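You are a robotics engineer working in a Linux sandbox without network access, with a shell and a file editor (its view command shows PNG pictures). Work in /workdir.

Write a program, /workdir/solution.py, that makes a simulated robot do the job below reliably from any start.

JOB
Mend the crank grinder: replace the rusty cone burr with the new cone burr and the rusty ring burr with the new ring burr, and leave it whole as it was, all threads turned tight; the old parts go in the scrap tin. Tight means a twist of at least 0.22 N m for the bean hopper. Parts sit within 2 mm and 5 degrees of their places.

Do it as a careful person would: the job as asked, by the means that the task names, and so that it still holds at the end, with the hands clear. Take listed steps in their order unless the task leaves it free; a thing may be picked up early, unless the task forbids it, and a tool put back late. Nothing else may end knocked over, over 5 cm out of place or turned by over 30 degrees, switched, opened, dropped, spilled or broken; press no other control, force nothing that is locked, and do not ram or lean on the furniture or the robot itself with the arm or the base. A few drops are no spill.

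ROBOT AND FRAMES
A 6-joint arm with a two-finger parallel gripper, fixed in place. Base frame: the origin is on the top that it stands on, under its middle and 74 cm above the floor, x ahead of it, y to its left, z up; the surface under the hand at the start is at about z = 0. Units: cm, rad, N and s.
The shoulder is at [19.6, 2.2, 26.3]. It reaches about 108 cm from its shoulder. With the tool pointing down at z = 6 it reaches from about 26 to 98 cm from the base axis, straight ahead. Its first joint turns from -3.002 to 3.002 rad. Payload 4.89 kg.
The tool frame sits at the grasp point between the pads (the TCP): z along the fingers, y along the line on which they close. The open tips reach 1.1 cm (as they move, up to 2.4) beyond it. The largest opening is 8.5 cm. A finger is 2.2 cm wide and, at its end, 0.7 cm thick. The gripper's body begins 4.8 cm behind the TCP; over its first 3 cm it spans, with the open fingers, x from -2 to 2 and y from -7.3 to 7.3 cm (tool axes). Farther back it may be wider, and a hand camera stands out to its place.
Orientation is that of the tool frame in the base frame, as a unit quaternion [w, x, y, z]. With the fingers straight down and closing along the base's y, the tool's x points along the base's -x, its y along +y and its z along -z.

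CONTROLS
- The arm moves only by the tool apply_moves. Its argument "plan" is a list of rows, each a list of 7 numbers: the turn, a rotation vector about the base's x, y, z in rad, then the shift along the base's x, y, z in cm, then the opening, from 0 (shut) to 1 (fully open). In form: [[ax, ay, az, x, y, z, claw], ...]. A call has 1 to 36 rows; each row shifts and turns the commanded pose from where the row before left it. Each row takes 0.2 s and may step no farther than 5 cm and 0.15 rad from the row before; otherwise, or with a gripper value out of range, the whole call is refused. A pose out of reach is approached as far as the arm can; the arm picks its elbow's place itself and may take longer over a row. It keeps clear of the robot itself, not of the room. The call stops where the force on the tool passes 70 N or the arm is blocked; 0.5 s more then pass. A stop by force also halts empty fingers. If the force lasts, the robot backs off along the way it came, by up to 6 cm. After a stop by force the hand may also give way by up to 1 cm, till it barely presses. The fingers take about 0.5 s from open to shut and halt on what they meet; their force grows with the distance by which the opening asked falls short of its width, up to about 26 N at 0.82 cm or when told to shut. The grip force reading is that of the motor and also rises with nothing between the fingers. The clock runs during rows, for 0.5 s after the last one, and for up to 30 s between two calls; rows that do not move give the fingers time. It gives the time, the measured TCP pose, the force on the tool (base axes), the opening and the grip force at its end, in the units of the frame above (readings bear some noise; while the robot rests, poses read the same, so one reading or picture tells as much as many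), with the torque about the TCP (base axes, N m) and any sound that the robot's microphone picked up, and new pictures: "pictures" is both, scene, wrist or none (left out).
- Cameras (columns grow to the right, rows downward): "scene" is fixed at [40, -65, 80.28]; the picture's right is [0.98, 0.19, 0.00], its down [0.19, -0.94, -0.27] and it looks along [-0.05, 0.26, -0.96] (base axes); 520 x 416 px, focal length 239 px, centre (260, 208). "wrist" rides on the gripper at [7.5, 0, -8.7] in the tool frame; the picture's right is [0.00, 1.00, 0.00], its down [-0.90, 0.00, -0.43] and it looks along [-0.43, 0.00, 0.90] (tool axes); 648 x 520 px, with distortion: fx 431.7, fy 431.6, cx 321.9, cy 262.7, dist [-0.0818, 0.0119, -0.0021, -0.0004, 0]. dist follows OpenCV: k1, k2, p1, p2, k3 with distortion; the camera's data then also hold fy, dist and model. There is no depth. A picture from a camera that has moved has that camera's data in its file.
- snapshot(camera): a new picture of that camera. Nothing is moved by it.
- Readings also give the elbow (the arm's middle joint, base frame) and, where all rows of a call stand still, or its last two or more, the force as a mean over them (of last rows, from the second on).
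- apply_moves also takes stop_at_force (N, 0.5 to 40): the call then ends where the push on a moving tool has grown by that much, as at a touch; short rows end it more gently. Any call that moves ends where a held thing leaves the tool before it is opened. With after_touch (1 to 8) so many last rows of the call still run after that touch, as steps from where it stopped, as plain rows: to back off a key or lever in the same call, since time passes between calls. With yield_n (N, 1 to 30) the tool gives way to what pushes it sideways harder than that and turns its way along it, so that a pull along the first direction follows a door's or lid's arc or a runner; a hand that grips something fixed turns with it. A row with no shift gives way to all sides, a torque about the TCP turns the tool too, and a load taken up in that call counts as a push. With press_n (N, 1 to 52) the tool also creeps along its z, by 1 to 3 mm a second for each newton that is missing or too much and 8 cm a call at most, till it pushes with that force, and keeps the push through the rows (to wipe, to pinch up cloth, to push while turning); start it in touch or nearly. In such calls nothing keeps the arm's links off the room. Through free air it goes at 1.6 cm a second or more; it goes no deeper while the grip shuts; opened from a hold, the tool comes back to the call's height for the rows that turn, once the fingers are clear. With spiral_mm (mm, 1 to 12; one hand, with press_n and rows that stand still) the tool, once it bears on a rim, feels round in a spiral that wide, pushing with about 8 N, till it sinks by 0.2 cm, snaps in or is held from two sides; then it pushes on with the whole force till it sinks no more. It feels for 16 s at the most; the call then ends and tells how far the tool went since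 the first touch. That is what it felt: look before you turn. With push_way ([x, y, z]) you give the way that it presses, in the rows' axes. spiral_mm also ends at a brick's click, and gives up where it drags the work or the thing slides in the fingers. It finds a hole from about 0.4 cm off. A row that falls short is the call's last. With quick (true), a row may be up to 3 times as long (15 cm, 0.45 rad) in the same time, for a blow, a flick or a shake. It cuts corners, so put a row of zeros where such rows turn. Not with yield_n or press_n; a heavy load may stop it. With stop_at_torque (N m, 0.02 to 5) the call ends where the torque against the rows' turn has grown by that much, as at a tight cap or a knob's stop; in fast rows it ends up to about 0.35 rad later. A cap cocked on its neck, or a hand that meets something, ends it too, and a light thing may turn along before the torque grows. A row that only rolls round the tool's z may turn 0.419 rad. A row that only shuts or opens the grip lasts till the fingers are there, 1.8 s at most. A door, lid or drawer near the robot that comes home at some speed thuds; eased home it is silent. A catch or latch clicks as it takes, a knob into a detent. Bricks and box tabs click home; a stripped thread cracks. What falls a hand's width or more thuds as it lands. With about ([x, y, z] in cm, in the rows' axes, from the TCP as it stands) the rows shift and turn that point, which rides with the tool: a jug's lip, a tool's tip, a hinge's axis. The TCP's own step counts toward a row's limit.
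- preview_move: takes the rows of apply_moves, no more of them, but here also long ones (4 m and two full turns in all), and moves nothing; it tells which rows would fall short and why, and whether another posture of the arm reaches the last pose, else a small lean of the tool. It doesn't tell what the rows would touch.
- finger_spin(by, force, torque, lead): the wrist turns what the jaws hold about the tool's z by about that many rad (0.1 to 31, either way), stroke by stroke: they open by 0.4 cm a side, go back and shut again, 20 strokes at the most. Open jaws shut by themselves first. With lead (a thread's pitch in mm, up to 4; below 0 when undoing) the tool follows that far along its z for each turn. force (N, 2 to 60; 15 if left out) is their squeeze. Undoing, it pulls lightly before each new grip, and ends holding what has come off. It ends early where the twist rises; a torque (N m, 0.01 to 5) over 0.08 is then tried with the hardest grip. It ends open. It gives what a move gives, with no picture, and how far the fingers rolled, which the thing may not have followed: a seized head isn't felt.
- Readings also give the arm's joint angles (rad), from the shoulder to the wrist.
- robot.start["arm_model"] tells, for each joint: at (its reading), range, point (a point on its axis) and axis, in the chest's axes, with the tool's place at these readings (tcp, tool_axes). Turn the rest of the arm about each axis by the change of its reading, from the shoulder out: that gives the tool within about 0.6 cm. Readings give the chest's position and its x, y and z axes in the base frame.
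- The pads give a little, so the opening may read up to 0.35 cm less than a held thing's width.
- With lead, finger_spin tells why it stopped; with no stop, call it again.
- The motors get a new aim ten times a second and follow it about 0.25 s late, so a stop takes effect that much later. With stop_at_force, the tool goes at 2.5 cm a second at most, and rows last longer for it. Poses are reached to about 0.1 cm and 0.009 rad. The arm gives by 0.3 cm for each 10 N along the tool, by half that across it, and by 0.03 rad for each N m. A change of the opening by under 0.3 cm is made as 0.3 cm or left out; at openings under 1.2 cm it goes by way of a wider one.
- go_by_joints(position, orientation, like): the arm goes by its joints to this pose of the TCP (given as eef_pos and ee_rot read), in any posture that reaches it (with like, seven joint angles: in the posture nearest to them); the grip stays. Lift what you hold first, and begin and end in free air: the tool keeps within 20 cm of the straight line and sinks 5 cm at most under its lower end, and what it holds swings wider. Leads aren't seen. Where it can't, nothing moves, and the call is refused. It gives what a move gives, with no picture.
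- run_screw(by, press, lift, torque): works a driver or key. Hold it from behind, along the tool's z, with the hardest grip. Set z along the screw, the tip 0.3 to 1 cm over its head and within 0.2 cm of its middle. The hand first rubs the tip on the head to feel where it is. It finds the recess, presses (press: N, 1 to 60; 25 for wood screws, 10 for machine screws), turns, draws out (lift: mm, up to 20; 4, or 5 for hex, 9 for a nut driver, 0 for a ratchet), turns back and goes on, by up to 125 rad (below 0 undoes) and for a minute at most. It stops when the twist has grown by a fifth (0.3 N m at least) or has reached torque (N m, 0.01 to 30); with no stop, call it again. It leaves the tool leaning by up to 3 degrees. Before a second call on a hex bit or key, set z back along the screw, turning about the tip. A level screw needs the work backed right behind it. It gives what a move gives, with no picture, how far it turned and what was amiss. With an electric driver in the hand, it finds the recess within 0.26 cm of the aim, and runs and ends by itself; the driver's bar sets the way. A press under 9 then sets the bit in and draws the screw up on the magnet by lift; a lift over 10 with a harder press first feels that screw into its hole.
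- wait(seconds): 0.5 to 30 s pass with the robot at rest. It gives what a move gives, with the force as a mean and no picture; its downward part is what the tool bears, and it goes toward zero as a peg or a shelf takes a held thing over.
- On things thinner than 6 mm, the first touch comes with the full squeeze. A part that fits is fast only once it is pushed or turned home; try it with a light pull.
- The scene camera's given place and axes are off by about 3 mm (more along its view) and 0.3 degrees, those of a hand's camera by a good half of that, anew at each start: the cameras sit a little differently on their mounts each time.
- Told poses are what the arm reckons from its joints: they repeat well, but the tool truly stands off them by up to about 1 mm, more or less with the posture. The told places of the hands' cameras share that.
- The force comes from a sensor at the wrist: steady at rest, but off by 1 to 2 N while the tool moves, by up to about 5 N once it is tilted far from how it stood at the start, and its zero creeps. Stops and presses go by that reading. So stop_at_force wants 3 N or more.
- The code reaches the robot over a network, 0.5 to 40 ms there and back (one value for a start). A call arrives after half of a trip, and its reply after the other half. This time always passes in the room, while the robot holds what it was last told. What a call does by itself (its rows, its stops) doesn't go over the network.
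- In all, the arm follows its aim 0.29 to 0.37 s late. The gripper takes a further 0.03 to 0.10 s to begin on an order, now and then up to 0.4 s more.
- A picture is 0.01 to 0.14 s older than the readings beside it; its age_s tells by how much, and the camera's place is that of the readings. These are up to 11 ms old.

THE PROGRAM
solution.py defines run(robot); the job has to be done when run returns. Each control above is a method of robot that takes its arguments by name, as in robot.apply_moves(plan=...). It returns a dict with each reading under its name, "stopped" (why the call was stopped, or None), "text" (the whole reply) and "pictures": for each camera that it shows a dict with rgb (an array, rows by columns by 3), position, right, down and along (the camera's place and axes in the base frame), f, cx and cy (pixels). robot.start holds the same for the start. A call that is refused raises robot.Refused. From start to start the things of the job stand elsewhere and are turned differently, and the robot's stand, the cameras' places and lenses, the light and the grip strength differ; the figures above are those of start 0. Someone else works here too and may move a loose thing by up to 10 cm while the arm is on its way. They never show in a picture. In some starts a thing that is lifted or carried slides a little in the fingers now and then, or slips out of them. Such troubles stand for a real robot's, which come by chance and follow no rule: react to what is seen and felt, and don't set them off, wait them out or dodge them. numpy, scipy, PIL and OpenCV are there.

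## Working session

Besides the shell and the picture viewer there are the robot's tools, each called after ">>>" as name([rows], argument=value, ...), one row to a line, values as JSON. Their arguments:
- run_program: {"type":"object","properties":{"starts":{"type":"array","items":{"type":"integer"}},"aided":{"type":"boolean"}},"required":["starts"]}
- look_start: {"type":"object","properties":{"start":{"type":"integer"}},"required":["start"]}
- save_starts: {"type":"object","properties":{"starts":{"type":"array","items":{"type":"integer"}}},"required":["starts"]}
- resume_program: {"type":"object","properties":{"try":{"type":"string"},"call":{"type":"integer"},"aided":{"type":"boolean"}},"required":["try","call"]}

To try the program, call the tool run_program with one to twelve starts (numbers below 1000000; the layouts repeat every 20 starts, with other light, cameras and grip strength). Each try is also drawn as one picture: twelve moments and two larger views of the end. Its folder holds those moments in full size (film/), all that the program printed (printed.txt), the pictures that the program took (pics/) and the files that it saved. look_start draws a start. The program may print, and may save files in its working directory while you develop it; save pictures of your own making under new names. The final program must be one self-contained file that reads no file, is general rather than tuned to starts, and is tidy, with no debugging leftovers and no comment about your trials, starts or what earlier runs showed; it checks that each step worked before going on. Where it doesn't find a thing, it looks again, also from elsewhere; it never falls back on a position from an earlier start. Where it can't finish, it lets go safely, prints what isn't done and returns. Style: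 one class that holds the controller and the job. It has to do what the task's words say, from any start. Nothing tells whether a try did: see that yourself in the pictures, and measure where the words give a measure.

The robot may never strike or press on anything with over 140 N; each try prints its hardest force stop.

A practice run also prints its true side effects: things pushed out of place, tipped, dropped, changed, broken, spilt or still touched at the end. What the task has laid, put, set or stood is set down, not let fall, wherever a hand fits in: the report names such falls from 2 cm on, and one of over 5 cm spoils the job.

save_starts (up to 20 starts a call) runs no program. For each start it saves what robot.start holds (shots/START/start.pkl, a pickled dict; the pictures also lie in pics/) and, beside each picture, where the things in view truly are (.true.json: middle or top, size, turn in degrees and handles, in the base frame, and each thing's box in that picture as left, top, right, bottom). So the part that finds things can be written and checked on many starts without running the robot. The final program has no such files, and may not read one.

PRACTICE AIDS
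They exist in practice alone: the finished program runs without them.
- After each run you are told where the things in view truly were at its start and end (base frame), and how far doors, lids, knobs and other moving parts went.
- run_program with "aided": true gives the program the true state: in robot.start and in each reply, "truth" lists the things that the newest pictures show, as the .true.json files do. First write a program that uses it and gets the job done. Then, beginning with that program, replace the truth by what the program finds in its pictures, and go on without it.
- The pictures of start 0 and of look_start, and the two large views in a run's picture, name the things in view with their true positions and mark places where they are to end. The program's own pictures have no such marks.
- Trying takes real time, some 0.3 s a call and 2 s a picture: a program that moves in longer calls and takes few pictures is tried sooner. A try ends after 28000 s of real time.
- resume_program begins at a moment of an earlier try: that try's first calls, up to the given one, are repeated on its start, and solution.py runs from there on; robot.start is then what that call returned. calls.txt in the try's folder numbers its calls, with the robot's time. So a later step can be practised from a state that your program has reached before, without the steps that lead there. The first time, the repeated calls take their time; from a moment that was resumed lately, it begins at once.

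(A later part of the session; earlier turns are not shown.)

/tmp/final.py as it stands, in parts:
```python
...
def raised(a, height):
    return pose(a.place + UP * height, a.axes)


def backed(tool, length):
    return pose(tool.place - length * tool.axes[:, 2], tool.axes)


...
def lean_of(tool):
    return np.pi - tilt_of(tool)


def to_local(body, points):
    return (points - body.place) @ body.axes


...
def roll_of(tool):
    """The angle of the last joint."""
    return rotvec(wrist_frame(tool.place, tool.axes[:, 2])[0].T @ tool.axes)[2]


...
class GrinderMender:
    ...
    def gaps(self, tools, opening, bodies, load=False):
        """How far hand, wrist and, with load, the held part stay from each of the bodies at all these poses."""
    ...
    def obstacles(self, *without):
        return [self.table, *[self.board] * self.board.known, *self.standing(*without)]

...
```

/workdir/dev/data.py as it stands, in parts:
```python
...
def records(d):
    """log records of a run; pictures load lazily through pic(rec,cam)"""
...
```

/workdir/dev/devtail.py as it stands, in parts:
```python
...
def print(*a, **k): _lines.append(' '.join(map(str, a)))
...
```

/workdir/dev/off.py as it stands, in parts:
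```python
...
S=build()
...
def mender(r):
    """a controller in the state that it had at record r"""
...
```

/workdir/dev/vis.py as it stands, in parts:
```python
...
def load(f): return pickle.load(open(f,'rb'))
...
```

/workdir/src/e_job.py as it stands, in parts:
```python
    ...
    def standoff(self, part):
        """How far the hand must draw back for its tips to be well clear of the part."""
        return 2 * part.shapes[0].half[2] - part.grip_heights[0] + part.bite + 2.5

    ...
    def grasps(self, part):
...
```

```bash
cd /workdir && echo == 145; sed -n '/pick_up:bean hopper/,$p' runs/070_start145/trace.txt | cut -c1-175 | head -8; echo == 156;  grep -v "search:" runs/070_start156/trace.txt | sed -n '/pick_up:rusty cone/,$p' | cut -c1-200 | head -60
```

```text
== 145
== 156
  [132 t285 c1.8] pick_up:rusty cone w 1.60 grip [-0.02  0.    4.23] skew 0.0 lean 3 roll 0.6
Trying again to put the rusty cone burr in the tin: it slipped out of the fingers.
  [147 t308 c0.0] shift:grinder err [ 0.05  0.77 -1.45] tilt 0/4 yaw -90.0
  [147 t308 c2.9] track: MOVED grinder True err [ 0.05  0.77 -1.45] tilt 0/4 yaw -90.0 tin True err [ 0.09  0.15 -0.43] tilt 0/4 yaw -90.0
  [154 t326 c0.0] shift:scrap tin err [ 0.15  0.05 -0.02] tilt 1/4 yaw -90.0
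  [154 t326 c0.0] track: MOVED grinder True err [ 0.05  0.77 -1.45] tilt 0/4 yaw -90.0 tin True err [ 0.15  0.05 -0.02] tilt 1/4 yaw -90.0
  [154 t326 c0.5] inspect:rusty cone True 0.77 G[21.3 -5.8  3.3] z 1.64 err [ 0.06 -0.04 -0.06] tilt 3/4 yaw -76.0
  [163 t345 c3.8] pick_up:rusty cone w 1.55 grip [-0.02 -0.    4.26] skew 0.2 lean 4 roll 0.1
  [168 t351 c0.1] measure_grip:rusty cone 0.54 grip [-0.07  0.02  4.25] skew 0.2 err [ 0.13 -0.1  -0.04] tilt 0/0 yaw -50.0
  [171 t356 c0.0] lower:rusty cone above -0.10 z 1.84 err [ 0.12 -0.1   0.04] tilt 0/1 yaw -50.0
  [181 t368 c0.5] inspect:rusty cone True 0.75 G[19.7  0.   3.5] z 1.75 err [ 0.1  -0.03 -0.05] tilt 4/4 yaw -53.0
  [200 t401 c4.9] inspect:new cone True 0.54 G[-19.1   8.6   2.4] z 4.08 err [-0.07 -0.19 -3.08] tilt 168/4 yaw -101.0
Trying again to fit the new cone burr: stopped in row 1: the force on the tool passed its limit at 82 N (the readings are from after the stop); the commanded pose is now the measured one.
  [228 t455 c4.7] inspect:new cone False -0.16 G[-19.1   8.6   2.4] z 4.08 err [-2.06  1.21 -2.99] tilt 168/4 yaw -101.0
  [245 t485 c0.0] shift:grinder err [-0.15  0.21 -1.45] tilt 0/4 yaw -88.0
  [245 t485 c3.2] track: MOVED grinder True err [-0.15  0.21 -1.45] tilt 0/4 yaw -88.0 tin True err [-0.55  0.25 -0.02] tilt 1/4 yaw -90.0
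  [275 t544 c3.7] inspect:new cone False 0.38 G[-18.1  10.5   2.6] z 4.30 err [-0.08  0.2  -2.8 ] tilt 179/4 yaw -101.0
  [295 t593 c3.5] inspect:new cone False 0.20 G[-17.7  10.2   3.3] z 1.67 err [-0.47 -0.25 -2.05] tilt 10/4 yaw -101.0
  [313 t643 c3.6] inspect:new cone False 0.13 G[-23.   -2.8   3. ] z 2.35 err [-13.39   5.04  -2.44] tilt 69/4 yaw -101.0
  [344 t710 c4.5] inspect:new cone False 0.51 G[-16.6  -9.7   3. ] z 4.69 err [-20.37  -1.27  -2.41] tilt 178/4 yaw -101.0
  [362 t761 c5.5] inspect:new cone False 0.39 G[-17.1  -9.2   2.9] z 4.46 err [-19.8   -0.78  -2.5 ] tilt 157/4 yaw -101.0
  [402 t875 c7.0] inspect:new cone False 0.26 G[ 2.   0.8 16.1] z 15.09 err [ -9.82 -19.95  10.66] tilt 55/4 yaw -101.0 | grinder err [-0.15  0.21 -1.45] tilt 0/4 yaw -88.0 off [-0.17 -0.11]
  [430 t934 c0.0] shift:grinder err [-0.96  1.46 -1.45] tilt 0/4 yaw -88.0
  [430 t934 c2.0] track: MOVED grinder True err [-0.96  1.46 -1.45] tilt 0/4 yaw -88.0 tin True err [-0.55  0.25 -0.02] tilt 1/4 yaw -90.0
  [610 t990 c0.0] shift:grinder err [ 0.    1.05 -1.45] tilt 0/4 yaw -88.0
  [610 t990 c3.0] track: MOVED grinder True err [ 0.    1.05 -1.45] tilt 0/4 yaw -88.0 tin True err [-0.55  0.25 -0.02] tilt 1/4 yaw -90.0
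  [630 t1036 c3.8] inspect:new cone False 0.25 G[19.5 -4.   3.6] z 5.29 err [-14.63 -37.43  -1.8 ] tilt 174/4 yaw -101.0
  [653 t1068 c0.0] shift:grinder err [ 1.12  0.97 -1.45] tilt 0/4 yaw -88.0
  [653 t1068 c3.1] track: MOVED grinder True err [ 1.12  0.97 -1.45] tilt 0/4 yaw -88.0 tin True err [-0.55  0.25 -0.02] tilt 1/4 yaw -90.0
  [728 t1122 c0.0] shift:scrap tin err [-0.91  0.04  0.04] tilt 1/4 yaw -90.0
  [728 t1122 c0.1] track: MOVED grinder True err [ 1.12  0.97 -1.45] tilt 0/4 yaw -88.0 tin True err [-0.91  0.04  0.04] tilt 1/4 yaw -90.0
  [943 t1265 c0.0] shift:grinder err [ 0.51 -0.62 -1.45] tilt 0/4 yaw -88.0
  [943 t1265 c2.9] track: MOVED grinder True err [ 0.51 -0.62 -1.45] tilt 0/4 yaw -88.0 tin True err [-0.91  0.04  0.04] tilt 1/4 yaw -90.0
  [973 t1328 c3.9] inspect:new cone False 0.35 G[-18.2  10.6   2.9] z 4.60 err [-0.02  0.33 -2.5 ] tilt 176/4 yaw -101.0
  [993 t1376 c3.7] inspect:new cone False 0.23 G[-17.9  10.7   2.7] z 4.19 err [ 0.03 -0.05 -2.71] tilt 152/4 yaw -101.0
  [1024 t1446 c3.7] inspect:new cone False 0.18 G[-21.6  10.5   3. ] z 2.66 err [-0.16  3.69 -2.4 ] tilt 78/4 yaw -101.0
  [1055 t1511 c5.6] inspect:new cone False 0.48 G[-16.7  -9.8   3. ] z 4.69 err [-20.4   -1.2   -2.41] tilt 177/4 yaw -101.0
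  [1074 t1561 c5.4] inspect:new cone True 0.50 G[-16.8  -9.8   2.8] z 4.51 err [-20.42  -1.1   -2.58] tilt 172/4 yaw -101.0
Trying again to fit the new cone burr: stopped in row 7: the force on the tool passed its limit at 111 N (the readings are from after the stop); the commanded pose is now the measured one.
  [1091 t1595 c4.4] inspect:new cone False 0.13 G[-16.9  -9.8   2.9] z 4.61 err [-13.57  -0.53  -1.78] tilt 172/97 yaw 5.0
  [1109 t1624 c0.0] shift:grinder err [-0.01 -1.18 -1.35] tilt 0/4 yaw -91.0
  [1109 t1624 c2.3] track: MOVED grinder True err [-0.01 -1.18 -1.35] tilt 0/4 yaw -91.0 tin True err [-0.71  0.34  0.04] tilt 1/4 yaw -90.0
  [1138 t1679 c3.2] inspect:new cone False 0.34 G[-16.4  -9.9   2.8] z 4.46 err [-13.65  -0.98  -1.94] tilt 178/97 yaw 5.0
  [1159 t1731 c5.3] inspect:new cone False 0.38 G[-16.9  -9.7   3.1] z 4.69 err [-13.46  -0.53  -1.58] tilt 158/97 yaw 5.0
  [1171 t1746 c0.0] shift:grinder err [ 0.52 -0.34 -1.35] tilt 0/4 yaw -91.0
  [1171 t1746 c2.9] track: MOVED grinder True err [ 0.52 -0.34 -1.35] tilt 0/4 yaw -91.0 tin True err [-0.71  0.34  0.04] tilt 1/4 yaw -90.0
  [1178 t1763 c0.0] shift:grinder err [-0.16  0.02 -1.35] tilt 0/4 yaw -91.0
  [1178 t1763 c2.6] track: MOVED grinder True err [-0.16  0.02 -1.35] tilt 0/4 yaw -91.0 tin True err [-0.71  0.34  0.04] tilt 1/4 yaw -90.0
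  [1178 t1763 c5.8] inspect:new cone False -0.07 G[12.9  2.8  3.7] z 1.96 err [ -0.86 -30.32  -1.05] tilt 7/97 yaw 5.0
  [1185 t1796 c0.0] shift:grinder err [ 0.63 -0.43 -1.35] tilt 0/4 yaw -91.0
  [1185 t1796 c2.0] track: MOVED grinder True err [ 0.63 -0.43 -1.35] tilt 0/4 yaw -91.0 tin True err [-0.71  0.34  0.04] tilt 1/4 yaw -90.0
  [1197 t1822 c8.5] inspect:new cone False 0.18 G[ 2.7 -1.5 15.6] z 17.09 err [ -5.17 -20.11  10.87] tilt 154/97 yaw 5.0
  [1373 t1874 c3.1] inspect:new cone False 0.13 G[-19.7 -14.1   1.5] z 1.52 err [-17.84   2.28  -3.22] tilt 92/97 yaw 5.0
  [1392 t1933 c2.6] inspect:new cone False 0.33 G[-18.    3.5   3.2] z 2.79 err [-0.24  0.54 -1.53] tilt 77/97 yaw 5.0
  [1420 t1970 c0.0] shift:grinder err [-0.09 -0.06 -1.35] tilt 0/4 yaw -91.0
  [1420 t1970 c3.3] track: MOVED grinder True err [-0.09 -0.06 -1.35] tilt 0/4 yaw -91.0 tin True err [-0.71  0.34  0.04] tilt 1/4 yaw -90.0
  [1439 t2020 c0.0] shift:grinder err [-0.17  0.56 -1.35] tilt 0/4 yaw -91.0
  [1439 t2020 c2.6] track: MOVED grinder True err [-0.17  0.56 -1.35] tilt 0/4 yaw -91.0 tin True err [-0.71  0.34  0.04] tilt 1/4 yaw -90.0
  [1446 t2041 c3.1] inspect:new cone False 0.35 G[21.7 -0.3  2.7] z 3.12 err [ -4.02 -39.14  -1.97] tilt 103/97 yaw 5.0
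  [1773 t2312 c0.0] shift:grinder err [ 0.87 -0.79 -1.35] tilt 0/4 yaw -91.0
```

```bash
cd /workdir && grep -v "search:" runs/070_start156/trace.txt | head -24 | cut -c1-170; ./py - <<'E'
import pickle,numpy as np
np.set_printoptions(precision=2,suppress=True,linewidth=200)
L=pickle.load(open('runs/070_start156/log.pkl','rb'))
last={}
for i,r in enumerate(L[:150]):
    for t in r.get('truth') or []:
        if 'centre' in t and t['name'] in('grinder repair board','crank grinder','bean hopper','new ring burr','new cone burr'):
            v=(t['centre'],t.get('tilt'))
            if t['name'] in last and np.linalg.norm(np.array(v[0])-last[t['name']][0])>0.35 and i>60: print(i,r['tag'],t['name'],v,'tcp',r.get('eef_pos'),r.get('contact_force'))
            last[t['name']]=v
for i,r in enumerate(L):
    if 'limit' in (r.get('stopped') or ''):
        p=np.array(r['kw']['plan'])
        print('HARD',i,r['tag'],len(p),p[:,:6].sum(0),{k:v for k,v in r['kw'].items() if k!='plan'},r['eef_pos'],r['stopped'][:90])
E
```

```text
  [0 t0 c4.0] seek_board: 0.85 [ 24.87 -55.59  -0.  ]
  [4 t8 c0.6] seek_board: 0.88 [ 24.65 -55.92   0.  ]
  [13 t27 c0.0] shift:grinder err [ 0.08 -0.04 -0.05] tilt 0/0 yaw -90.0
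  [13 t27 c0.0] shift:scrap tin err [ 0.09 -0.05 -0.03] tilt 0/0 yaw -90.0
  [13 t27 c0.2] track: MOVED grinder True err [ 0.08 -0.04 -0.05] tilt 0/0 yaw -90.0 tin True err [ 0.09 -0.05 -0.03] tilt 0/0 yaw -90.0
  [19 t36 c17.3] survey: mount [ 0.01 -0.11  0.26] [-0.04 -0.08 -0.03] | grinder err [ 0.08 -0.04 -0.05] tilt 0/0 yaw -90.0 | scrap tin err [ 0.09 -0.05 -0.03] tilt 0/0 y
  [26 t57 c1.6] inspect:bean hopper True 0.86 G[ 0.   0.  17.8] z 13.77 err [ 0.1  -0.04 -0.03] tilt 0/0 yaw -90.0 | grinder err [ 0.09 -0.04 -0.05] tilt 0/0 yaw -90.0 of
  [36 t75 c0.0] turn:bean hopper -2.03 False row - roll 2.649 z 13.79 Tz -0.02 err [ 0.11 -0.04 -0.01] tilt 0/0 yaw -90.0
  [38 t84 c0.0] turn:bean hopper 5.30 False row - roll -2.654 z 13.79 Tz -0.05 err [ 0.11 -0.04 -0.21] tilt 0/0 yaw -146.0
  [40 t94 c0.0] turn:bean hopper -5.30 False row - roll 2.646 z 13.79 Tz -0.02 err [ 0.11 -0.04 -0.21] tilt 0/0 yaw -146.0
  [42 t103 c0.0] turn:bean hopper 5.30 False row - roll -2.653 z 13.79 Tz -0.03 err [ 0.11 -0.04 -0.51] tilt 0/0 yaw 158.0
  [44 t113 c0.0] turn:bean hopper -5.30 False row - roll 2.651 z 13.79 Tz 0.0 err [ 0.11 -0.04 -0.51] tilt 0/0 yaw 158.0
  [46 t122 c0.0] turn:bean hopper 5.30 False row - roll -2.654 z 13.79 Tz -0.06 err [ 0.11 -0.04 -0.71] tilt 0/0 yaw 102.0
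  [48 t132 c0.0] turn:bean hopper -5.30 False row - roll 2.650 z 13.79 Tz 0.0 err [ 0.11 -0.04 -0.71] tilt 0/0 yaw 102.0
  [50 t141 c0.0] turn:bean hopper 5.30 False row - roll -2.656 z 13.79 Tz -0.02 err [ 0.01 -0.04 -1.01] tilt 0/0 yaw 46.0
  [51 t144 c0.2] unscrew: ok
  [52 t145 c0.5] pick_up:bean hopper w 5.88 grip [0.02 0.   5.65] skew 0.2 lean 0 roll -2.7
  [56 t156 c0.2] measure_grip:bean hopper 0.61 grip [-0.3   0.01  6.12] skew 3.8 err [ 0.24 -0.2  -0.13] tilt 3/0 yaw -67.0
Trying again to take the hopper off: the bean hopper has shifted in the fingers.
  DROP bean hopper at G [-13.7   1.   16.5]
  [77 t196 c0.5] inspect:bean hopper True 0.86 G[-13.8   0.9   5.2] z 1.15 err [0.09 0.02 0.05] tilt 0/0 yaw -69.0
  [84 t207 c1.1] inspect:rusty ring True 0.82 G[ 0.   0.  15.1] z 13.56 err [ 0.12 -0.03 -0.04] tilt 0/0 yaw -90.0 | grinder err [ 0.11 -0.04 -0.05] tilt 0/0 yaw -90.0 of
  [93 t222 c0.7] pick_up:rusty ring w 4.33 grip [ 0.04 -0.    3.7 ] skew 0.2 lean 0 roll 0.6
  [98 t232 c0.0] measure_grip:rusty ring 0.86 grip [-0.12  0.04  3.73] skew 3.9 err [ 0.07 -0.01 -0.08] tilt 4/4 yaw -82.0
92 pick_up:rusty ring burr bean hopper ([25.6, -42.1, 4.5], 0) tcp [24.6, -56.05, 17.27] [-1.2, 0.0, 0.6]
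93 pick_up:rusty ring burr bean hopper ([25.6, -42.1, 3.3], 0) tcp [24.61, -56.03, 21.24] [-0.8, 0.3, -1.9]
94  new cone burr ([33.2, -36.6, 5.2], 3) tcp None None
94  new ring burr ([13.6, -37.2, 4.9], 3) tcp None None
94  bean hopper ([25.6, -42.3, 4.1], 3) tcp None None
94  crank grinder ([26.0, -56.5, 9.5], 3) tcp None None
94  grinder repair board ([25.5, -56.1, 1.9], 3) tcp None None
HARD 206 pick_up:new cone burr 1 [-0.    0.   -0.   -0.61  0.42 -0.67] {} [36.22, -38.85, 6.63] stopped in row 1: the force on the tool passed its limit at 82 N (the readings are from af
HARD 207  1 [0. 0. 0. 0. 0. 0.] {} [36.26, -38.95, 6.7] stopped in row 1: the force on the tool passed its limit at 81 N (the readings are from af
HARD 1081 pick_up:new cone burr 7 [-0.   -0.    0.   -0.69  1.22 -2.67] {'stop_at_force': 7} [15.09, -39.89, 5.98] stopped in row 7: the force on the tool passed its limit at 111 N (the readings are from a
```

View /workdir/runs/070_start156/film.png

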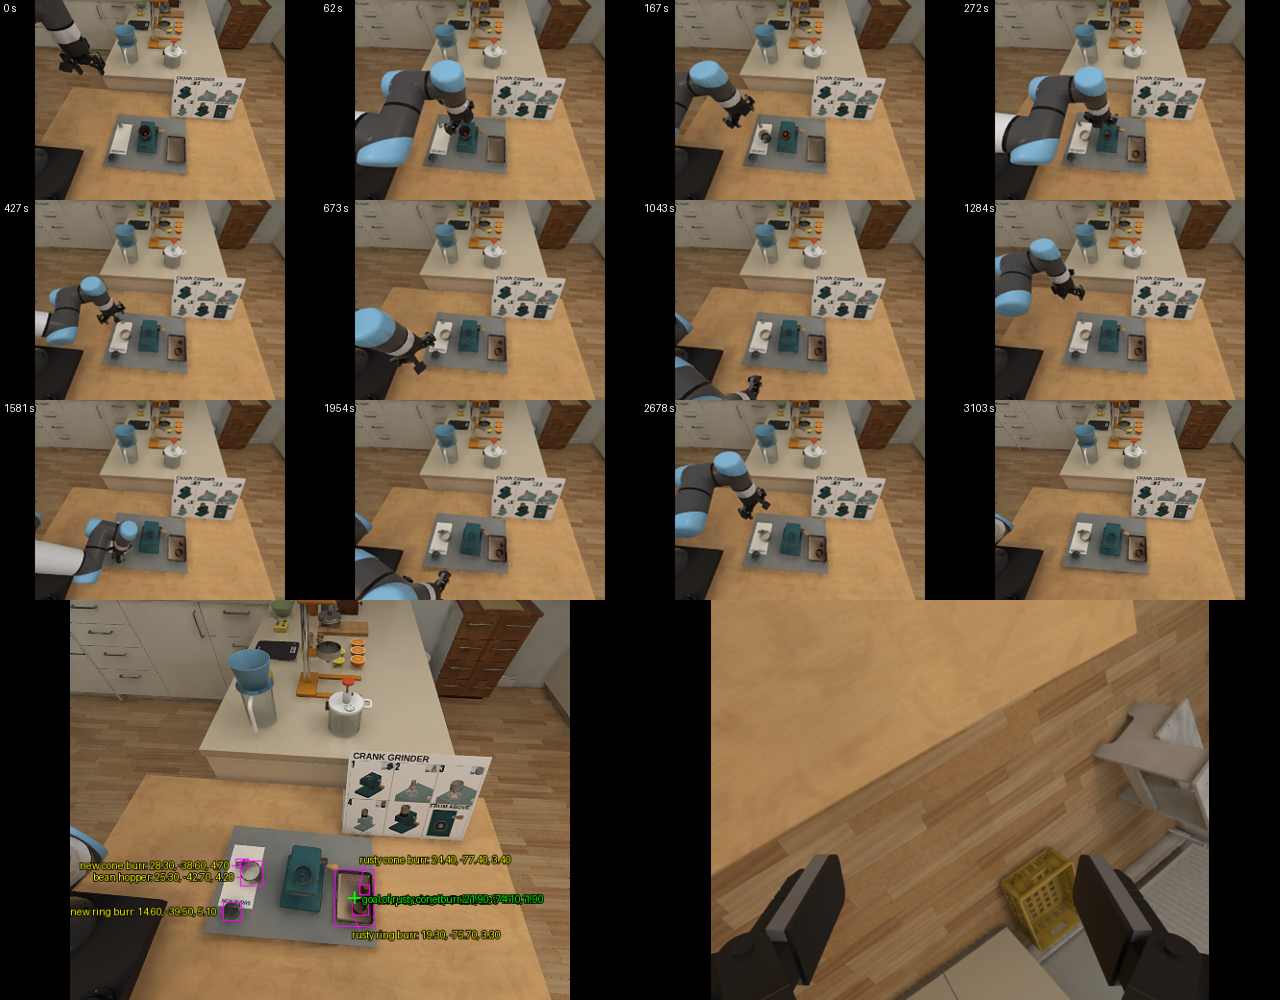

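```bash
cd /workdir && cat dev/data.py | head -40; cat dev/tin_mc.py | head -40; ./py - <<'E'
from off import *
L=records('runs/070_start142')
r=L[184]; k=184
while 'state' not in L[k] or L[k]['call']!='apply_moves': k+=1
m=mender(L[k]); part=m.old_cone; part.known=True
print(S.to_local(m.board,part.place), part.axes[:,2]@m.board.axes, 'tin',S.to_local(m.board,m.tin.place))
bodies=m.obstacles(part); print([b.name for b in bodies]); so=m.standoff(part); out=[]
for cost,tool,op in m.grasps(part):
    if S.lean_of(tool)<S.MOST_LEAN and abs(S.roll_of(tool))<S.MOST_ROLL:
        g=m.gaps([tool],op[0],bodies)
        if g.min()>-0.6:
            way=[S.backed(tool,l) for l in np.linspace(0,so,3)]; way+=[S.raised(way[-1],h) for h in (4,8)]
            g=np.minimum(m.gaps(way,op[0],bodies),m.gaps([tool],op[-1],bodies))
            out.append((g.min(),cost,np.degrees(S.lean_of(tool)),op,g,m.gaps(way[:2],op[0],[part])[0],max(map(S.stretch_of,way))))
out.sort(key=lambda o:-o[0])
for o in out[:25]: print('%.2f cost %.1f lean %.0f'%o[:3],np.round(o[3],1),o[4],'target %.2f stretch %.0f'%o[5:])
E
```

```text
import glob, pickle, cv2, numpy as np, os
def records(d):
    """log records of a run; pictures load lazily through pic(rec,cam)"""
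    L=pickle.load(open(d+'/log.pkl','rb'))
    files={c:sorted(glob.glob(f'{d}/pics/*_{c}.png'),key=lambda f:int(os.path.basename(f).split('_')[0])) for c in ('wrist','scene')}
    k={'wrist':0,'scene':0}; last=None; true={}
    for i,r in enumerate(L):
        r['i']=i
        if 'eef_pos' in r: last=r
        r['state']=last
        for t in r.get('truth') or []:
            if 'centre' in t: true[t['name']]=t
        r['true']=dict(true); r['now']={t['name']:t for t in r.get('truth') or [] if 'centre' in t}
        for c,p in r['pictures'].items():
            p['file']=files[c][k[c]] if k[c]<len(files[c]) else None; k[c]+=1
    return L
def pic(r,c='wrist'):
    p=dict(r['pictures'][c]); p['rgb']=cv2.imread(p['file'])[:,:,::-1].copy(); return p
"""share of random resting poses in the tin that have a clear grasp"""
from off import *
import sys,time,collections
L=records('runs/037_start44'); base=L[128]
rng=np.random.default_rng(int(sys.argv[1])); res=[]
for n in range(int(sys.argv[2])):
    m=mender(base); m.robot=Fake(); m.aim=m.tool
    part=[m.old_cone,m.old_cone,m.old_ring][n%3]
    if part is m.old_ring: m.old_cone.known=False
    tilt=rng.choice([0,part.lying,np.pi],p=[0.15,0.75,0.1] if part is m.old_cone else [0.3,0.4,0.3]); axes=S.rot([0,0,rng.uniform(0,7)])@S.rot([0,tilt,0])
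    obst=[S.thing('w',S.TIN_WALLS,m.tin.place,m.tin.axes)]+[m.old_ring]*(part is m.old_cone); sk=S.skin(part.shapes[0],0.4)
    def place(g):
        S.put(part,S.pose(S.to_world(m.tin,[*g,0.41])-S.lowest_point(part,axes),axes))
        return min(S.distance(b,S.to_world(part,sk)).min() for b in obst)>=0 and abs(g[0])<5 and abs(g[1])<7
    while True:
        g=rng.uniform([-5,-7],[5,7])
        if place(g): break
    for rep in range(rng.integers(1,3)):
        d=S.rot([0,0,rng.uniform(0,7)])[:2,0]*0.05
        for k in range(160):
            if not place(g+d): break
            g=g+d
    place(g); part.known=True; t0=time.time()
    if n==0: m=mender(base); m.robot=Fake(); m.aim=m.tool; part=m.old_cone
    try:
        tool,op=m.choose(m.grasps(part),m.standoff(part),target=part)
        how=('ends' if abs(tool.axes[:,1]@part.axes[:,2])>0.7 else 'across')+(' steep' if S.lean_of(tool)>S.EASY_LEAN else '')
    except S.Setback: how='NONE'
    res.append((part.name,how))
    if how=='NONE' or n==0 or len(sys.argv)>3: print(how,part.name,'tilt %.0f'%np.degrees(S.tilt_of(part)),'T',S.to_local(m.tin,S.middle_of(part)),'axis',part.axes[:,2]@m.tin.axes,'%.1fs'%(time.time()-t0),
       '' if how=='NONE' else 'open %.1f lean %.0f tips %s'%(op,np.degrees(S.lean_of(tool)),S.to_local(part,tool.place+2.3*tool.axes[:,2])),flush=True)
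print(sorted(collections.Counter(res).items()))
[ 9.38 -8.36  2.54] [ 0.29  0.94 -0.19] tin [17.53 -2.99  1.03]
['table', 'board', 'grinder', 'scrap tin', 'leaflet', 'bean hopper', 'rusty ring burr', 'new cone burr', 'new ring burr']
0.01 cost 4.4 lean 32 [3.4 2.3] [ 1.38  0.28  0.86  0.01 21.65 10.02  2.73 14.26 22.84] target 0.43 stretch 47
0.01 cost 4.4 lean 32 [3.4 2.3] [ 1.38  0.28  0.86  0.01 23.68 10.02  2.73 14.26 22.84] target 0.43 stretch 47
-0.03 cost 13.9 lean 31 [3.9 2.8] [ 2.18  1.08 -0.03 -0.02 12.44 21.53  1.09 16.2  22.65] target 0.62 stretch 67
-0.03 cost 13.9 lean 31 [3.9 2.8] [ 2.18  1.08 -0.03 -0.02 10.53 21.53  1.09 16.2  22.65] target 0.62 stretch 67
-0.03 cost 11.8 lean 17 [5.2 2.8] [ 1.67  0.56 -0.03  0.06 18.43 12.58  3.06 14.17 22.66] target 1.17 stretch 49
-0.03 cost 11.8 lean 17 [5.2 2.8] [ 1.67  0.56 -0.03  0.06 22.35 12.58  3.06 14.17 22.66] target 1.17 stretch 49
-0.03 cost 13.7 lean 17 [3.4 2.8] [ 1.64  0.54  0.79 -0.03 22.35 12.58  3.59 14.18 22.67] target 0.35 stretch 49
-0.03 cost 13.7 lean 17 [3.4 2.8] [ 1.64  0.54  0.79 -0.03 18.43 12.58  3.59 14.18 22.67] target 0.35 stretch 49
-0.04 cost 5.6 lean 60 [3.4 2.8] [ 1.07 -0.04  0.81 -0.04 24.73  9.65  3.51 14.34 24.63] target 0.32 stretch 47
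-0.04 cost 4.3 lean 60 [5.2 2.8] [ 1.27  0.17  0.19 -0.04 24.73  9.76  2.98 14.38 24.65] target 1.00 stretch 47
-0.04 cost 6.2 lean 60 [3.4 2.8] [ 1.37  0.26  0.86 -0.04 24.73  9.76  3.51 14.38 24.65] target 0.18 stretch 47
-0.04 cost 4.9 lean 60 [5.2 2.8] [ 1.57  0.47  0.2  -0.04 24.73  9.86  3.03 14.42 24.67] target 0.92 stretch 47
-0.04 cost 5.6 lean 60 [3.9 2.8] [ 1.63  0.53  0.66 -0.04 24.73  9.86  3.36 14.43 24.67] target 0.33 stretch 47
-0.04 cost 6.8 lean 60 [3.4 2.8] [ 1.67  0.56  0.91 -0.04 24.73  9.86  3.52 14.43 24.67] target 0.10 stretch 47
-0.05 cost 13.9 lean 21 [3.9 2.8] [ 2.3   1.2  -0.05 -0.03 17.2  21.08  1.63 15.99 22.92] target 0.65 stretch 64
-0.05 cost 13.9 lean 21 [3.9 2.8] [ 2.3   1.2  -0.05 -0.03 13.3  21.08  1.63 15.99 22.92] target 0.65 stretch 64
-0.05 cost 11.2 lean 17 [5.2 2.8] [ 1.37  0.26 -0.03 -0.05 18.36 12.33  3.06 14.1  22.62] target 1.25 stretch 49
-0.05 cost 11.2 lean 17 [5.2 2.8] [ 1.37  0.26 -0.03 -0.05 22.31 12.33  3.06 14.1  22.62] target 1.25 stretch 49
-0.06 cost 13.7 lean 18 [4.5 3.4] [ 1.48  0.38  0.95 -0.06 18.37 22.51  2.18 18.74 24.02] target 0.55 stretch 69
-0.06 cost 4.5 lean 70 [5.2 2.8] [ 0.92  0.21  0.3  -0.06 25.15 10.97  3.35 14.57 25.28] target 0.98 stretch 48
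-0.06 cost 6.4 lean 70 [3.4 2.8] [ 0.92  0.34  0.78 -0.06 25.15 10.97  3.81 14.57 25.28] target 0.14 stretch 48
-0.06 cost 6.5 lean 31 [4.5 2.1] [ 1.87  0.77  0.16 -0.06 10.85 22.41  0.57 16.63 22.26] target 1.26 stretch 68
-0.06 cost 6.5 lean 31 [4.5 2.1] [ 1.87  0.77  0.16 -0.06  8.99 22.41  0.57 16.63 22.26] target 1.26 stretch 68
-0.06 cost 13.2 lean 21 [5.2 2.8] [ 2.3   1.2  -0.06 -0.05 17.2  21.08  1.58 15.99 22.92] target 1.34 stretch 64
-0.06 cost 13.2 lean 21 [5.2 2.8] [ 2.3   1.2  -0.06 -0.05 13.3  21.08  1.58 15.99 22.92] target 1.34 stretch 64
```

```bash
cd /workdir && ls && cat build.sh && wc -l src/*.py && cat src/e_job.py
```

```text
__pycache__
build.sh
dev
montage.py
pics
py
runs
shots
solution.py
src
src_033
src_039
src_041
src_045
src_056
src_062
src_063
src_070
start0
view
#!/bin/bash
# ./build.sh final | dev [extra.py]
cd /workdir
cat src/a_*.py > /tmp/final.py; echo >> /tmp/final.py; cat src/[b-y]_*.py >> /tmp/final.py
if [ "$1" = final ]; then cp /tmp/final.py solution.py; else cat /tmp/final.py dev/logwrap.py dev/devtail.py $2 > solution.py; fi
python3 -m py_compile solution.py && wc -l /tmp/final.py
  377 src/a_geometry.py
  163 src/b_arm.py
  202 src/c_vision.py
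  259 src/d_finding.py
  342 src/e_job.py
 1343 total
    # Handling

    def standoff(self, part):
        """How far the hand must draw back for its tips to be well clear of the part."""
        return 2 * part.shapes[0].half[2] - part.grip_heights[0] + part.bite + 2.5

    def skew(self):
        """The angle between the held part's axis and the fingers."""
        return np.arccos(np.clip(-self.grip.axes[2, 2], -1, 1))

    def holds(self, part):
        """How the fingers can hold the part: across its axis, best from above, or if need be by its two ends.

        Each hold is a cost, the fingers' closing line and direction, the place of their tips, and the width.
        """
        axis, shape = part.axes[:, 2], part.shapes[0]
        level = unit(np.cross(UP if abs(axis[2]) < 0.999 else [1, 0, 0], axis))
        seated = self.on_axis(part, 0.5) and tilt_of(part) < 0.1
        for around in np.arange(24) * np.pi / 12:
            across = rot(axis * around) @ level
            for slant in [0] if seated else np.radians(np.arange(-170, 181, 10)):
                along = -rot(across * slant) @ axis
                if along[2] > -np.cos(MOST_LEAN):
                    continue
                best = np.interp(abs(slant), (0, part.lying, np.pi), part.grip_heights)
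                heights = (best, best - 0.8, part.grip_heights[2]) if 0.7 < abs(slant) < 2.0 else [best]
                pad = min(1.1 / max(abs(np.sin(slant)), 0.3), part.bite / max(np.cos(slant), 0.01))
                depth = 1.1 * abs(np.cross(across, along)[2]) - part.bite * along[2]
                for height, higher in grid(heights, np.arange(0, max(depth - 0.05, 0.1), 0.3) if slant else [0]):
                    cost = 0.3 * abs(slant) + (0 if part.rusty else 3 * bool(slant) + 8 * abs(slant))
                    cost += 2 * higher + 4 * abs(height - best)
                    tips = part.place + height * axis + part.bite * along + higher * UP
                    yield cost, across, along, tips, 2 * np.interp(height - pad, *shape.outer.T)
            for way, past in grid((-1, 1), (0.4, 0)) if part is not self.hopper else ():
                cost = (12 if part.rusty else 30) - past
                yield cost, way * axis, across, middle_of(part) + past * across, 2 * shape.half[2]

    def grasps(self, part):
        options = []
        for cost, closing, along, tips, width in self.holds(part):
            tool = pose(tips - finger_tip(width) * along, np.stack([np.cross(closing, along), closing, along], 1))
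            cost += (1.0 if part.rusty else 0.5) * lean_of(tool)
            options += [(cost + 1.5 / spare, tool, [min(width + spare, FULL_OPENING), width])
                        for spare in (2.4, 1.1, 0.6)]
        return options

    def grasp(self, part):
        """Brings the open fingers round the part, after a last look at it, and shuts them on it."""
        standoff = self.standoff(part)
        goal, opening = self.choose(self.grasps(part), standoff, target=part)
        self.set_opening(opening)
        self.travel(backed(goal, standoff))
        view, before, seen = self.look(), part.place, copy_of(part)
        stayed = self.track([view])
        for body, views in ((seen, [view]), (part, [*part.views, view])):
            self.fit(views, [(body, (0.1, 0.1, 0.1, 1e-3, 1e-3, 1e-4))], self.standing(), reach=3)
        if not stayed or self.rating([view], seen, self.standing())[0] < FAINT:
            raise Setback("something has been moved")
        goal.place += part.place - before
        self.move(backed(goal, standoff - 1))
        if self.move(goal, 0.5, stop_at_force=7):
            raise Setback("the hand met something on its way in")
        self.set_opening(0)
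        if not self.grips(part):
            raise Setback("the fingers missed it")

    def unscrew(self):
        """Turns the gripped hopper well past the end of its thread, and only then pulls at it.

        One that has only dropped into its thread binds there, and is first turned in a little.
        """
        hopper = self.hopper
        turns = round((THREAD_END - np.clip(hopper.place[2], hopper.sits, THREAD_END)) / THREAD_PITCH)
        if turns < 2:
            self.screw_in(1.5)
        for _ in range(turns + 1):
            self.set_opening(FULL_OPENING - 1)
            self.turn(hopper, roll_of(self.aim) - STROKE / 2, 0.148)
            self.set_opening(0)
            if self.turn(hopper, STROKE, 0.148, THREAD_PITCH, stop_at_torque=LOOSENING_TORQUE):
                raise Setback("it binds in its thread")
        if self.move(raised(self.aim, 0.8), 0.1, stop_at_force=6):
            raise Setback("it has not come off its thread")

    def pick_up(self, part):
        """Takes the part, which the fingers centre and square between them, off its thread if it has one."""
        self.grasp(part)
        part.settled = False
        axis = part.axes[:, 2] @ self.tool.axes
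        if abs(axis[1]) < 0.7:
            axis, sideways = unit(axis * [1, 0, 1]), np.array([0, 1, 0])
        else:
            axis, sideways = np.sign(axis[1]) * np.array([0, 1, 0]), np.array([1, 0, 0])
        axes = np.stack([np.cross(sideways, axis), sideways, axis], 1)
        middle = to_local(self.tool, middle_of(part)) * [1, 0, 1]
        self.grip = pose(middle - axes @ part.shapes[0].middle, axes)
        if part is self.hopper and self.on_axis(part, 0.5):
            self.unscrew()
        self.held, self.tries_in_grip = part, 0
        self.move(backed(self.aim, self.standoff(part)), 2)

    def bring_over(self, targets, height):
        """Carries the held part to that height over the best of the targets (cost, pose), and gives that one."""
        part, standoff = self.held, self.standoff(self.held)
        options = [(cost, compose(target, inverse(self.grip)), [min(self.opening + 1.2, FULL_OPENING), self.opening])
                   for cost, target in targets]
        goal, _ = self.choose(options, standoff)
        target, grip = compose(goal, self.grip), self.grip
        self.travel(raised(goal, height))
        if not self.track([self.look()]):
            raise Setback("something has been moved")
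        if not is_near(grip, self.grip, 0.4, 0.07):
            raise Setback(f"the {part.name} has shifted in the fingers")
        return target

    def lower(self, target, beyond, force=4):
        """Lowers the held part till it touches, at most beyond target; tells how far above target it is then."""
        goal = compose(target, inverse(self.grip))
        above = self.aim.place[2] - goal.place[2]
        touched = False
        if above > 1.5:
            self.move(raised(goal, above - 0.3))
            touched = self.move(raised(goal, 0.7), 0.5, stop_at_force=force + 1)
        if not touched:
            self.move(raised(goal, -beyond), 0.2, stop_at_force=force)
        return self.held.place[2] - target.place[2]

    def let_go(self, part):
        self.held, part.known = None, True
        self.set_opening(self.opening + 1.2)
        self.move(backed(self.aim, self.standoff(part)), 2)

    def crampedness(self, point):
        """How little room the wrist has at this point, for the arm's reach and for the things round it."""
        room = min(distance(body, point) for body in self.standing())
        return abs(np.linalg.norm(point[:2]) - MIDDLE_RADIUS) / 5 + 0.6 * max(10 - room, 0)

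    def set_down(self, spots, liked, neighbours, room_wanted):
        """Sets the held part on a spot near liked with room round it.

        It is stood up if the hand can, and else laid so that the hand can take it again from beyond its top.
        """
        part = self.held
        room = np.min([distance(body, spots + UP) for body in neighbours], 0)
        costs = 0.6 * np.maximum(room_wanted - room, 0) + np.linalg.norm(spots - liked, axis=1) / room_wanted ** 1.5
        targets = []
        for k in [k for k in np.argsort(costs) if room[k] > part.shapes[0].half[0] + 0.4][:12]:
            for tilt, yaw in grid((0, part.lying, -part.lying, np.pi), np.arange(16) * np.pi / 8):
                axes = rot(UP * yaw) @ rot([0, tilt, 0])
                penalty = 5 * abs(tilt) + self.crampedness(spots[k] + 14 * (axes[:, 2] + UP)) if tilt else 0
                target = pose(spots[k] - lowest_point(part, axes), axes)
                targets += [(costs[k] + penalty + 10 * lift, raised(target, lift)) for lift in (0.1, 0.6)]
        if self.lower(self.bring_over(targets, self.standoff(part)), 2.0) > 0.7:
            raise Setback("something is in the way")
        self.let_go(part)

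    def in_tin(self, point):
        x, y, z = to_local(self.tin, point)
        return abs(x) < TIN_FLOOR.half[0] and abs(y) < TIN_FLOOR.half[1] and z < 5

    def park(self):
        spots = to_world(self.board, grid(np.arange(-20, 21, 2), np.arange(-11.5, 14, 2), [BOARD_TOP]))
        self.set_down(spots[[not self.in_tin(spot) for spot in spots]], self.held.place, self.standing(), 11)

    def scrap(self):
        part = self.held
        spots = to_world(self.tin, grid(np.arange(-2, 3), np.arange(-4, 5), [0.4]))
        liked = to_world(self.tin, (0, -3 if part is self.old_ring else 3, 0))
        self.set_down(spots, liked, self.standing(self.tin), 4)
        part.settled = True

    def bring_to_axis(self):
        """Lowers the held part onto the burr axis, with room left for the wrist to turn it.

        If it lands on a rim, the hand feels round for the way in.
        """
        part = self.held
        seat = raised(self.grinder, part.sits)
        targets = [pose(seat.place, rot(UP * yaw)) for yaw in np.arange(24) * np.pi / 12]
        targets = [(0, target) for target in targets if 0.6 < abs(roll_of(compose(target, inverse(self.grip)))) < 2.3]
        target = self.bring_over(targets, HOVER_HEIGHT - part.sits)
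        rim = pose(self.grinder.place + UP * part.meets, target.axes)
        if self.lower(rim, part.meets - part.sits + 0.4, 5) > -0.15:
            self.send(np.zeros((2, 6)), press_n=8, spiral_mm=4)
        if part.place[2] > part.meets + 0.4:
            raise Setback("it does not go in")

    def turn(self, part, angle, step, pitch=0.0, **options):
        """Turns the hand about the part's place, rising by pitch a turn; tells whether it met a stop."""
        start, offset = self.aim, self.aim.place - part.place
        return self.follow([pose(part.place + rot(UP * a) @ offset + UP * pitch * a / (2 * np.pi),
                                 rot(UP * a) @ start.axes)
                            for a in np.linspace(0, angle, int(abs(angle) / step) + 2)], **options)

    def seat(self):
        """Turns the held burr under a light push till its key catches, and seats it in the middle of its play."""
        part = self.held
        self.bring_to_axis()
        way = np.sign(roll_of(self.aim))
        most = part.key_period + 2 * part.key_play + 0.15
        if not self.turn(part, way * most, 0.045, press_n=4, stop_at_torque=part.key_torque):
            raise Setback("its key does not catch")
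        self.turn(part, -way * part.key_play, 0.04)
        self.move(raised(self.aim, min(part.sits - part.place[2], 0) - 0.5), 0.2, stop_at_force=5)
        if part.place[2] > part.sits + 0.8:
            raise Setback("it does not go home")
        self.let_go(part)
        part.settled = True

    def screw_on(self):
        hopper = self.held
        self.bring_to_axis()
        self.held, hopper.known = None, True
        if self.skew() > 0.02 or abs(self.grip.place[0]) > 0.1:
            self.set_opening(FULL_OPENING - 1)
            self.move(straightened(self.aim, [*hopper.place[:2], self.aim.place[2]]))
        hopper.settled = self.screw_in(MOST_SPIN)
        put(hopper, raised(self.grinder, hopper.sits))
        self.let_go(hopper)

    def tighten(self):
        """Screws the hopper on, tests its twist with a fresh grip, and turns it through its thread's stiff end."""
        if not self.advance(self.hopper, self.fit_in, self.is_installed):
            return False
        self.grasp(self.hopper)
        tight = self.turn(self.hopper, -0.17, 0.005, stop_at_torque=TESTING_TORQUE)
        if tight:
            self.turn(self.hopper, -SNUG_TURN, 0.01)
        else:
            self.screw_in(MOST_SPIN)
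        self.let_go(self.hopper)
        return tight

    def fit_in(self):
        """Installs the held part; one that is held askew is first stood up, to be taken again from above."""
        if self.skew() > 0.1:
            self.park()
        elif self.held is self.hopper:
            self.screw_on()
        else:
            self.seat()

    # The job

    def is_parked(self, part):
        return (tilt_of(part) < 0.1 and part.place[2] < BOARD_TOP + 0.3
                and all(distance(body, middle_of(part)) > 5 for body in self.standing(part)))

    def is_scrapped(self, part):
        """Whether the part lies in the tin; one that fell in is set down anew, if the hand can take it."""
        points = to_local(self.tin, to_world(part, skin(part.shapes[0], 1.2)))
        inside = (abs(points[:, :2]) < TIN_FLOOR.half[:2] + 0.2).all() and points[:, 2].min() < 1.0
        return inside and (part.settled or self.setbacks > ATTEMPTS / 2)

    def is_installed(self, part):
        return (part.settled and self.on_axis(part, 0.2) and tilt_of(part) < 0.06
                and abs(part.place[2] - part.sits) < 0.3)

    def back_off(self):
        """Frees the hand after a setback, and takes it to where the arm is neither folded nor stretched."""
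        if not self.held and self.opening > 0.8:
            self.set_opening(max(self.opening + 1.5 * (self.claw == 0), self.claw * FULL_OPENING))
        wrist = backed(self.aim, WRIST_LENGTH).place * [1, 1, 0]
        shift = unit(wrist) * np.clip(np.linalg.norm(wrist), *FREE_RADII) - wrist
        for eased in (pose(self.aim.place + shift, self.aim.axes), straightened(self.aim, self.aim.place + shift / 2)):
            way = path(self.aim, eased, 2, 0.3)
            if np.linalg.norm(shift) > 1 and self.gaps(way, self.opening, self.obstacles(), True).min() > 2:
                self.move(eased, stop_at_force=12)
                break
        if self.aim.place[2] < CLEAR_HEIGHT and stretch_of(backed(self.aim, 5)) < MOST_STRETCH:
            self.move(backed(self.aim, 5), 2)

    def advance(self, part, deliver, is_done):
        """Tells whether the part is seen to be where it belongs; if it is not, takes it and delivers it.

        A part that can't be delivered as it is held is set down, to be taken afresh.
        """
        self.find_fixtures()
        if not self.held:
            self.locate(part)
            if is_done(part):
                return True
            self.pick_up(part)
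        self.tries_in_grip += 1
        if self.tries_in_grip > TRIES_PER_GRIP:
            self.park()
        else:
            deliver()
        return False

    def carry_out(self, task, action, *details):
        """Repeats the action, backing off after any setback, till it tells that the task is done."""
        self.setbacks = 0
        for _ in range(ATTEMPTS):
            try:
                if action(*details):
                    return
            except Setback as reason:
                print(f"Trying again to {task}: {reason}.")
                self.setbacks += 1
                with suppress(Setback):
                    self.back_off()
        raise RuntimeError("too many setbacks")

    def withdraw(self):
        """Sets down whatever is still held and takes the open hand away."""
        for _ in range(3):
            try:
                self.back_off()
                if self.held:
                    self.park()
                self.set_opening(FULL_OPENING)
                if self.aim.place[2] < CLEAR_HEIGHT:
                    self.move(raised(self.aim, CLEAR_HEIGHT + 6 - self.aim.place[2]))
                return
            except (Setback, self.robot.Refused):
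                self.setbacks += 1
        print("The hand could not be taken clear.")

    def mend(self):
        scrapping, fitting = (self.scrap, self.is_scrapped), (self.fit_in, self.is_installed)
        steps = [("find the grinder and its parts", self.survey),
                 ("take the hopper off", self.advance, self.hopper, self.park, self.is_parked),
                 ("put the rusty ring burr in the tin", self.advance, self.old_ring, *scrapping),
                 ("put the rusty cone burr in the tin", self.advance, self.old_cone, *scrapping),
                 ("fit the new cone burr", self.advance, self.new_cone, *fitting),
                 ("fit the new ring burr", self.advance, self.new_ring, *fitting),
                 ("screw the hopper on tight", self.tighten),
                 ("check that the rusty ring burr is still in the tin", self.advance, self.old_ring, *scrapping),
                 ("check that the rusty cone burr is still in the tin", self.advance, self.old_cone, *scrapping)]
        try:
            while steps:
                self.carry_out(*steps[0])
                steps.pop(0)
            print("The grinder is mended.")
        except (RuntimeError, self.robot.Refused) as reason:
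            print(f"Stopped: {reason}. Not done: {'; '.join(step[0] for step in steps)}.")
        self.withdraw()


def run(robot):
    GrinderMender(robot).mend()
```

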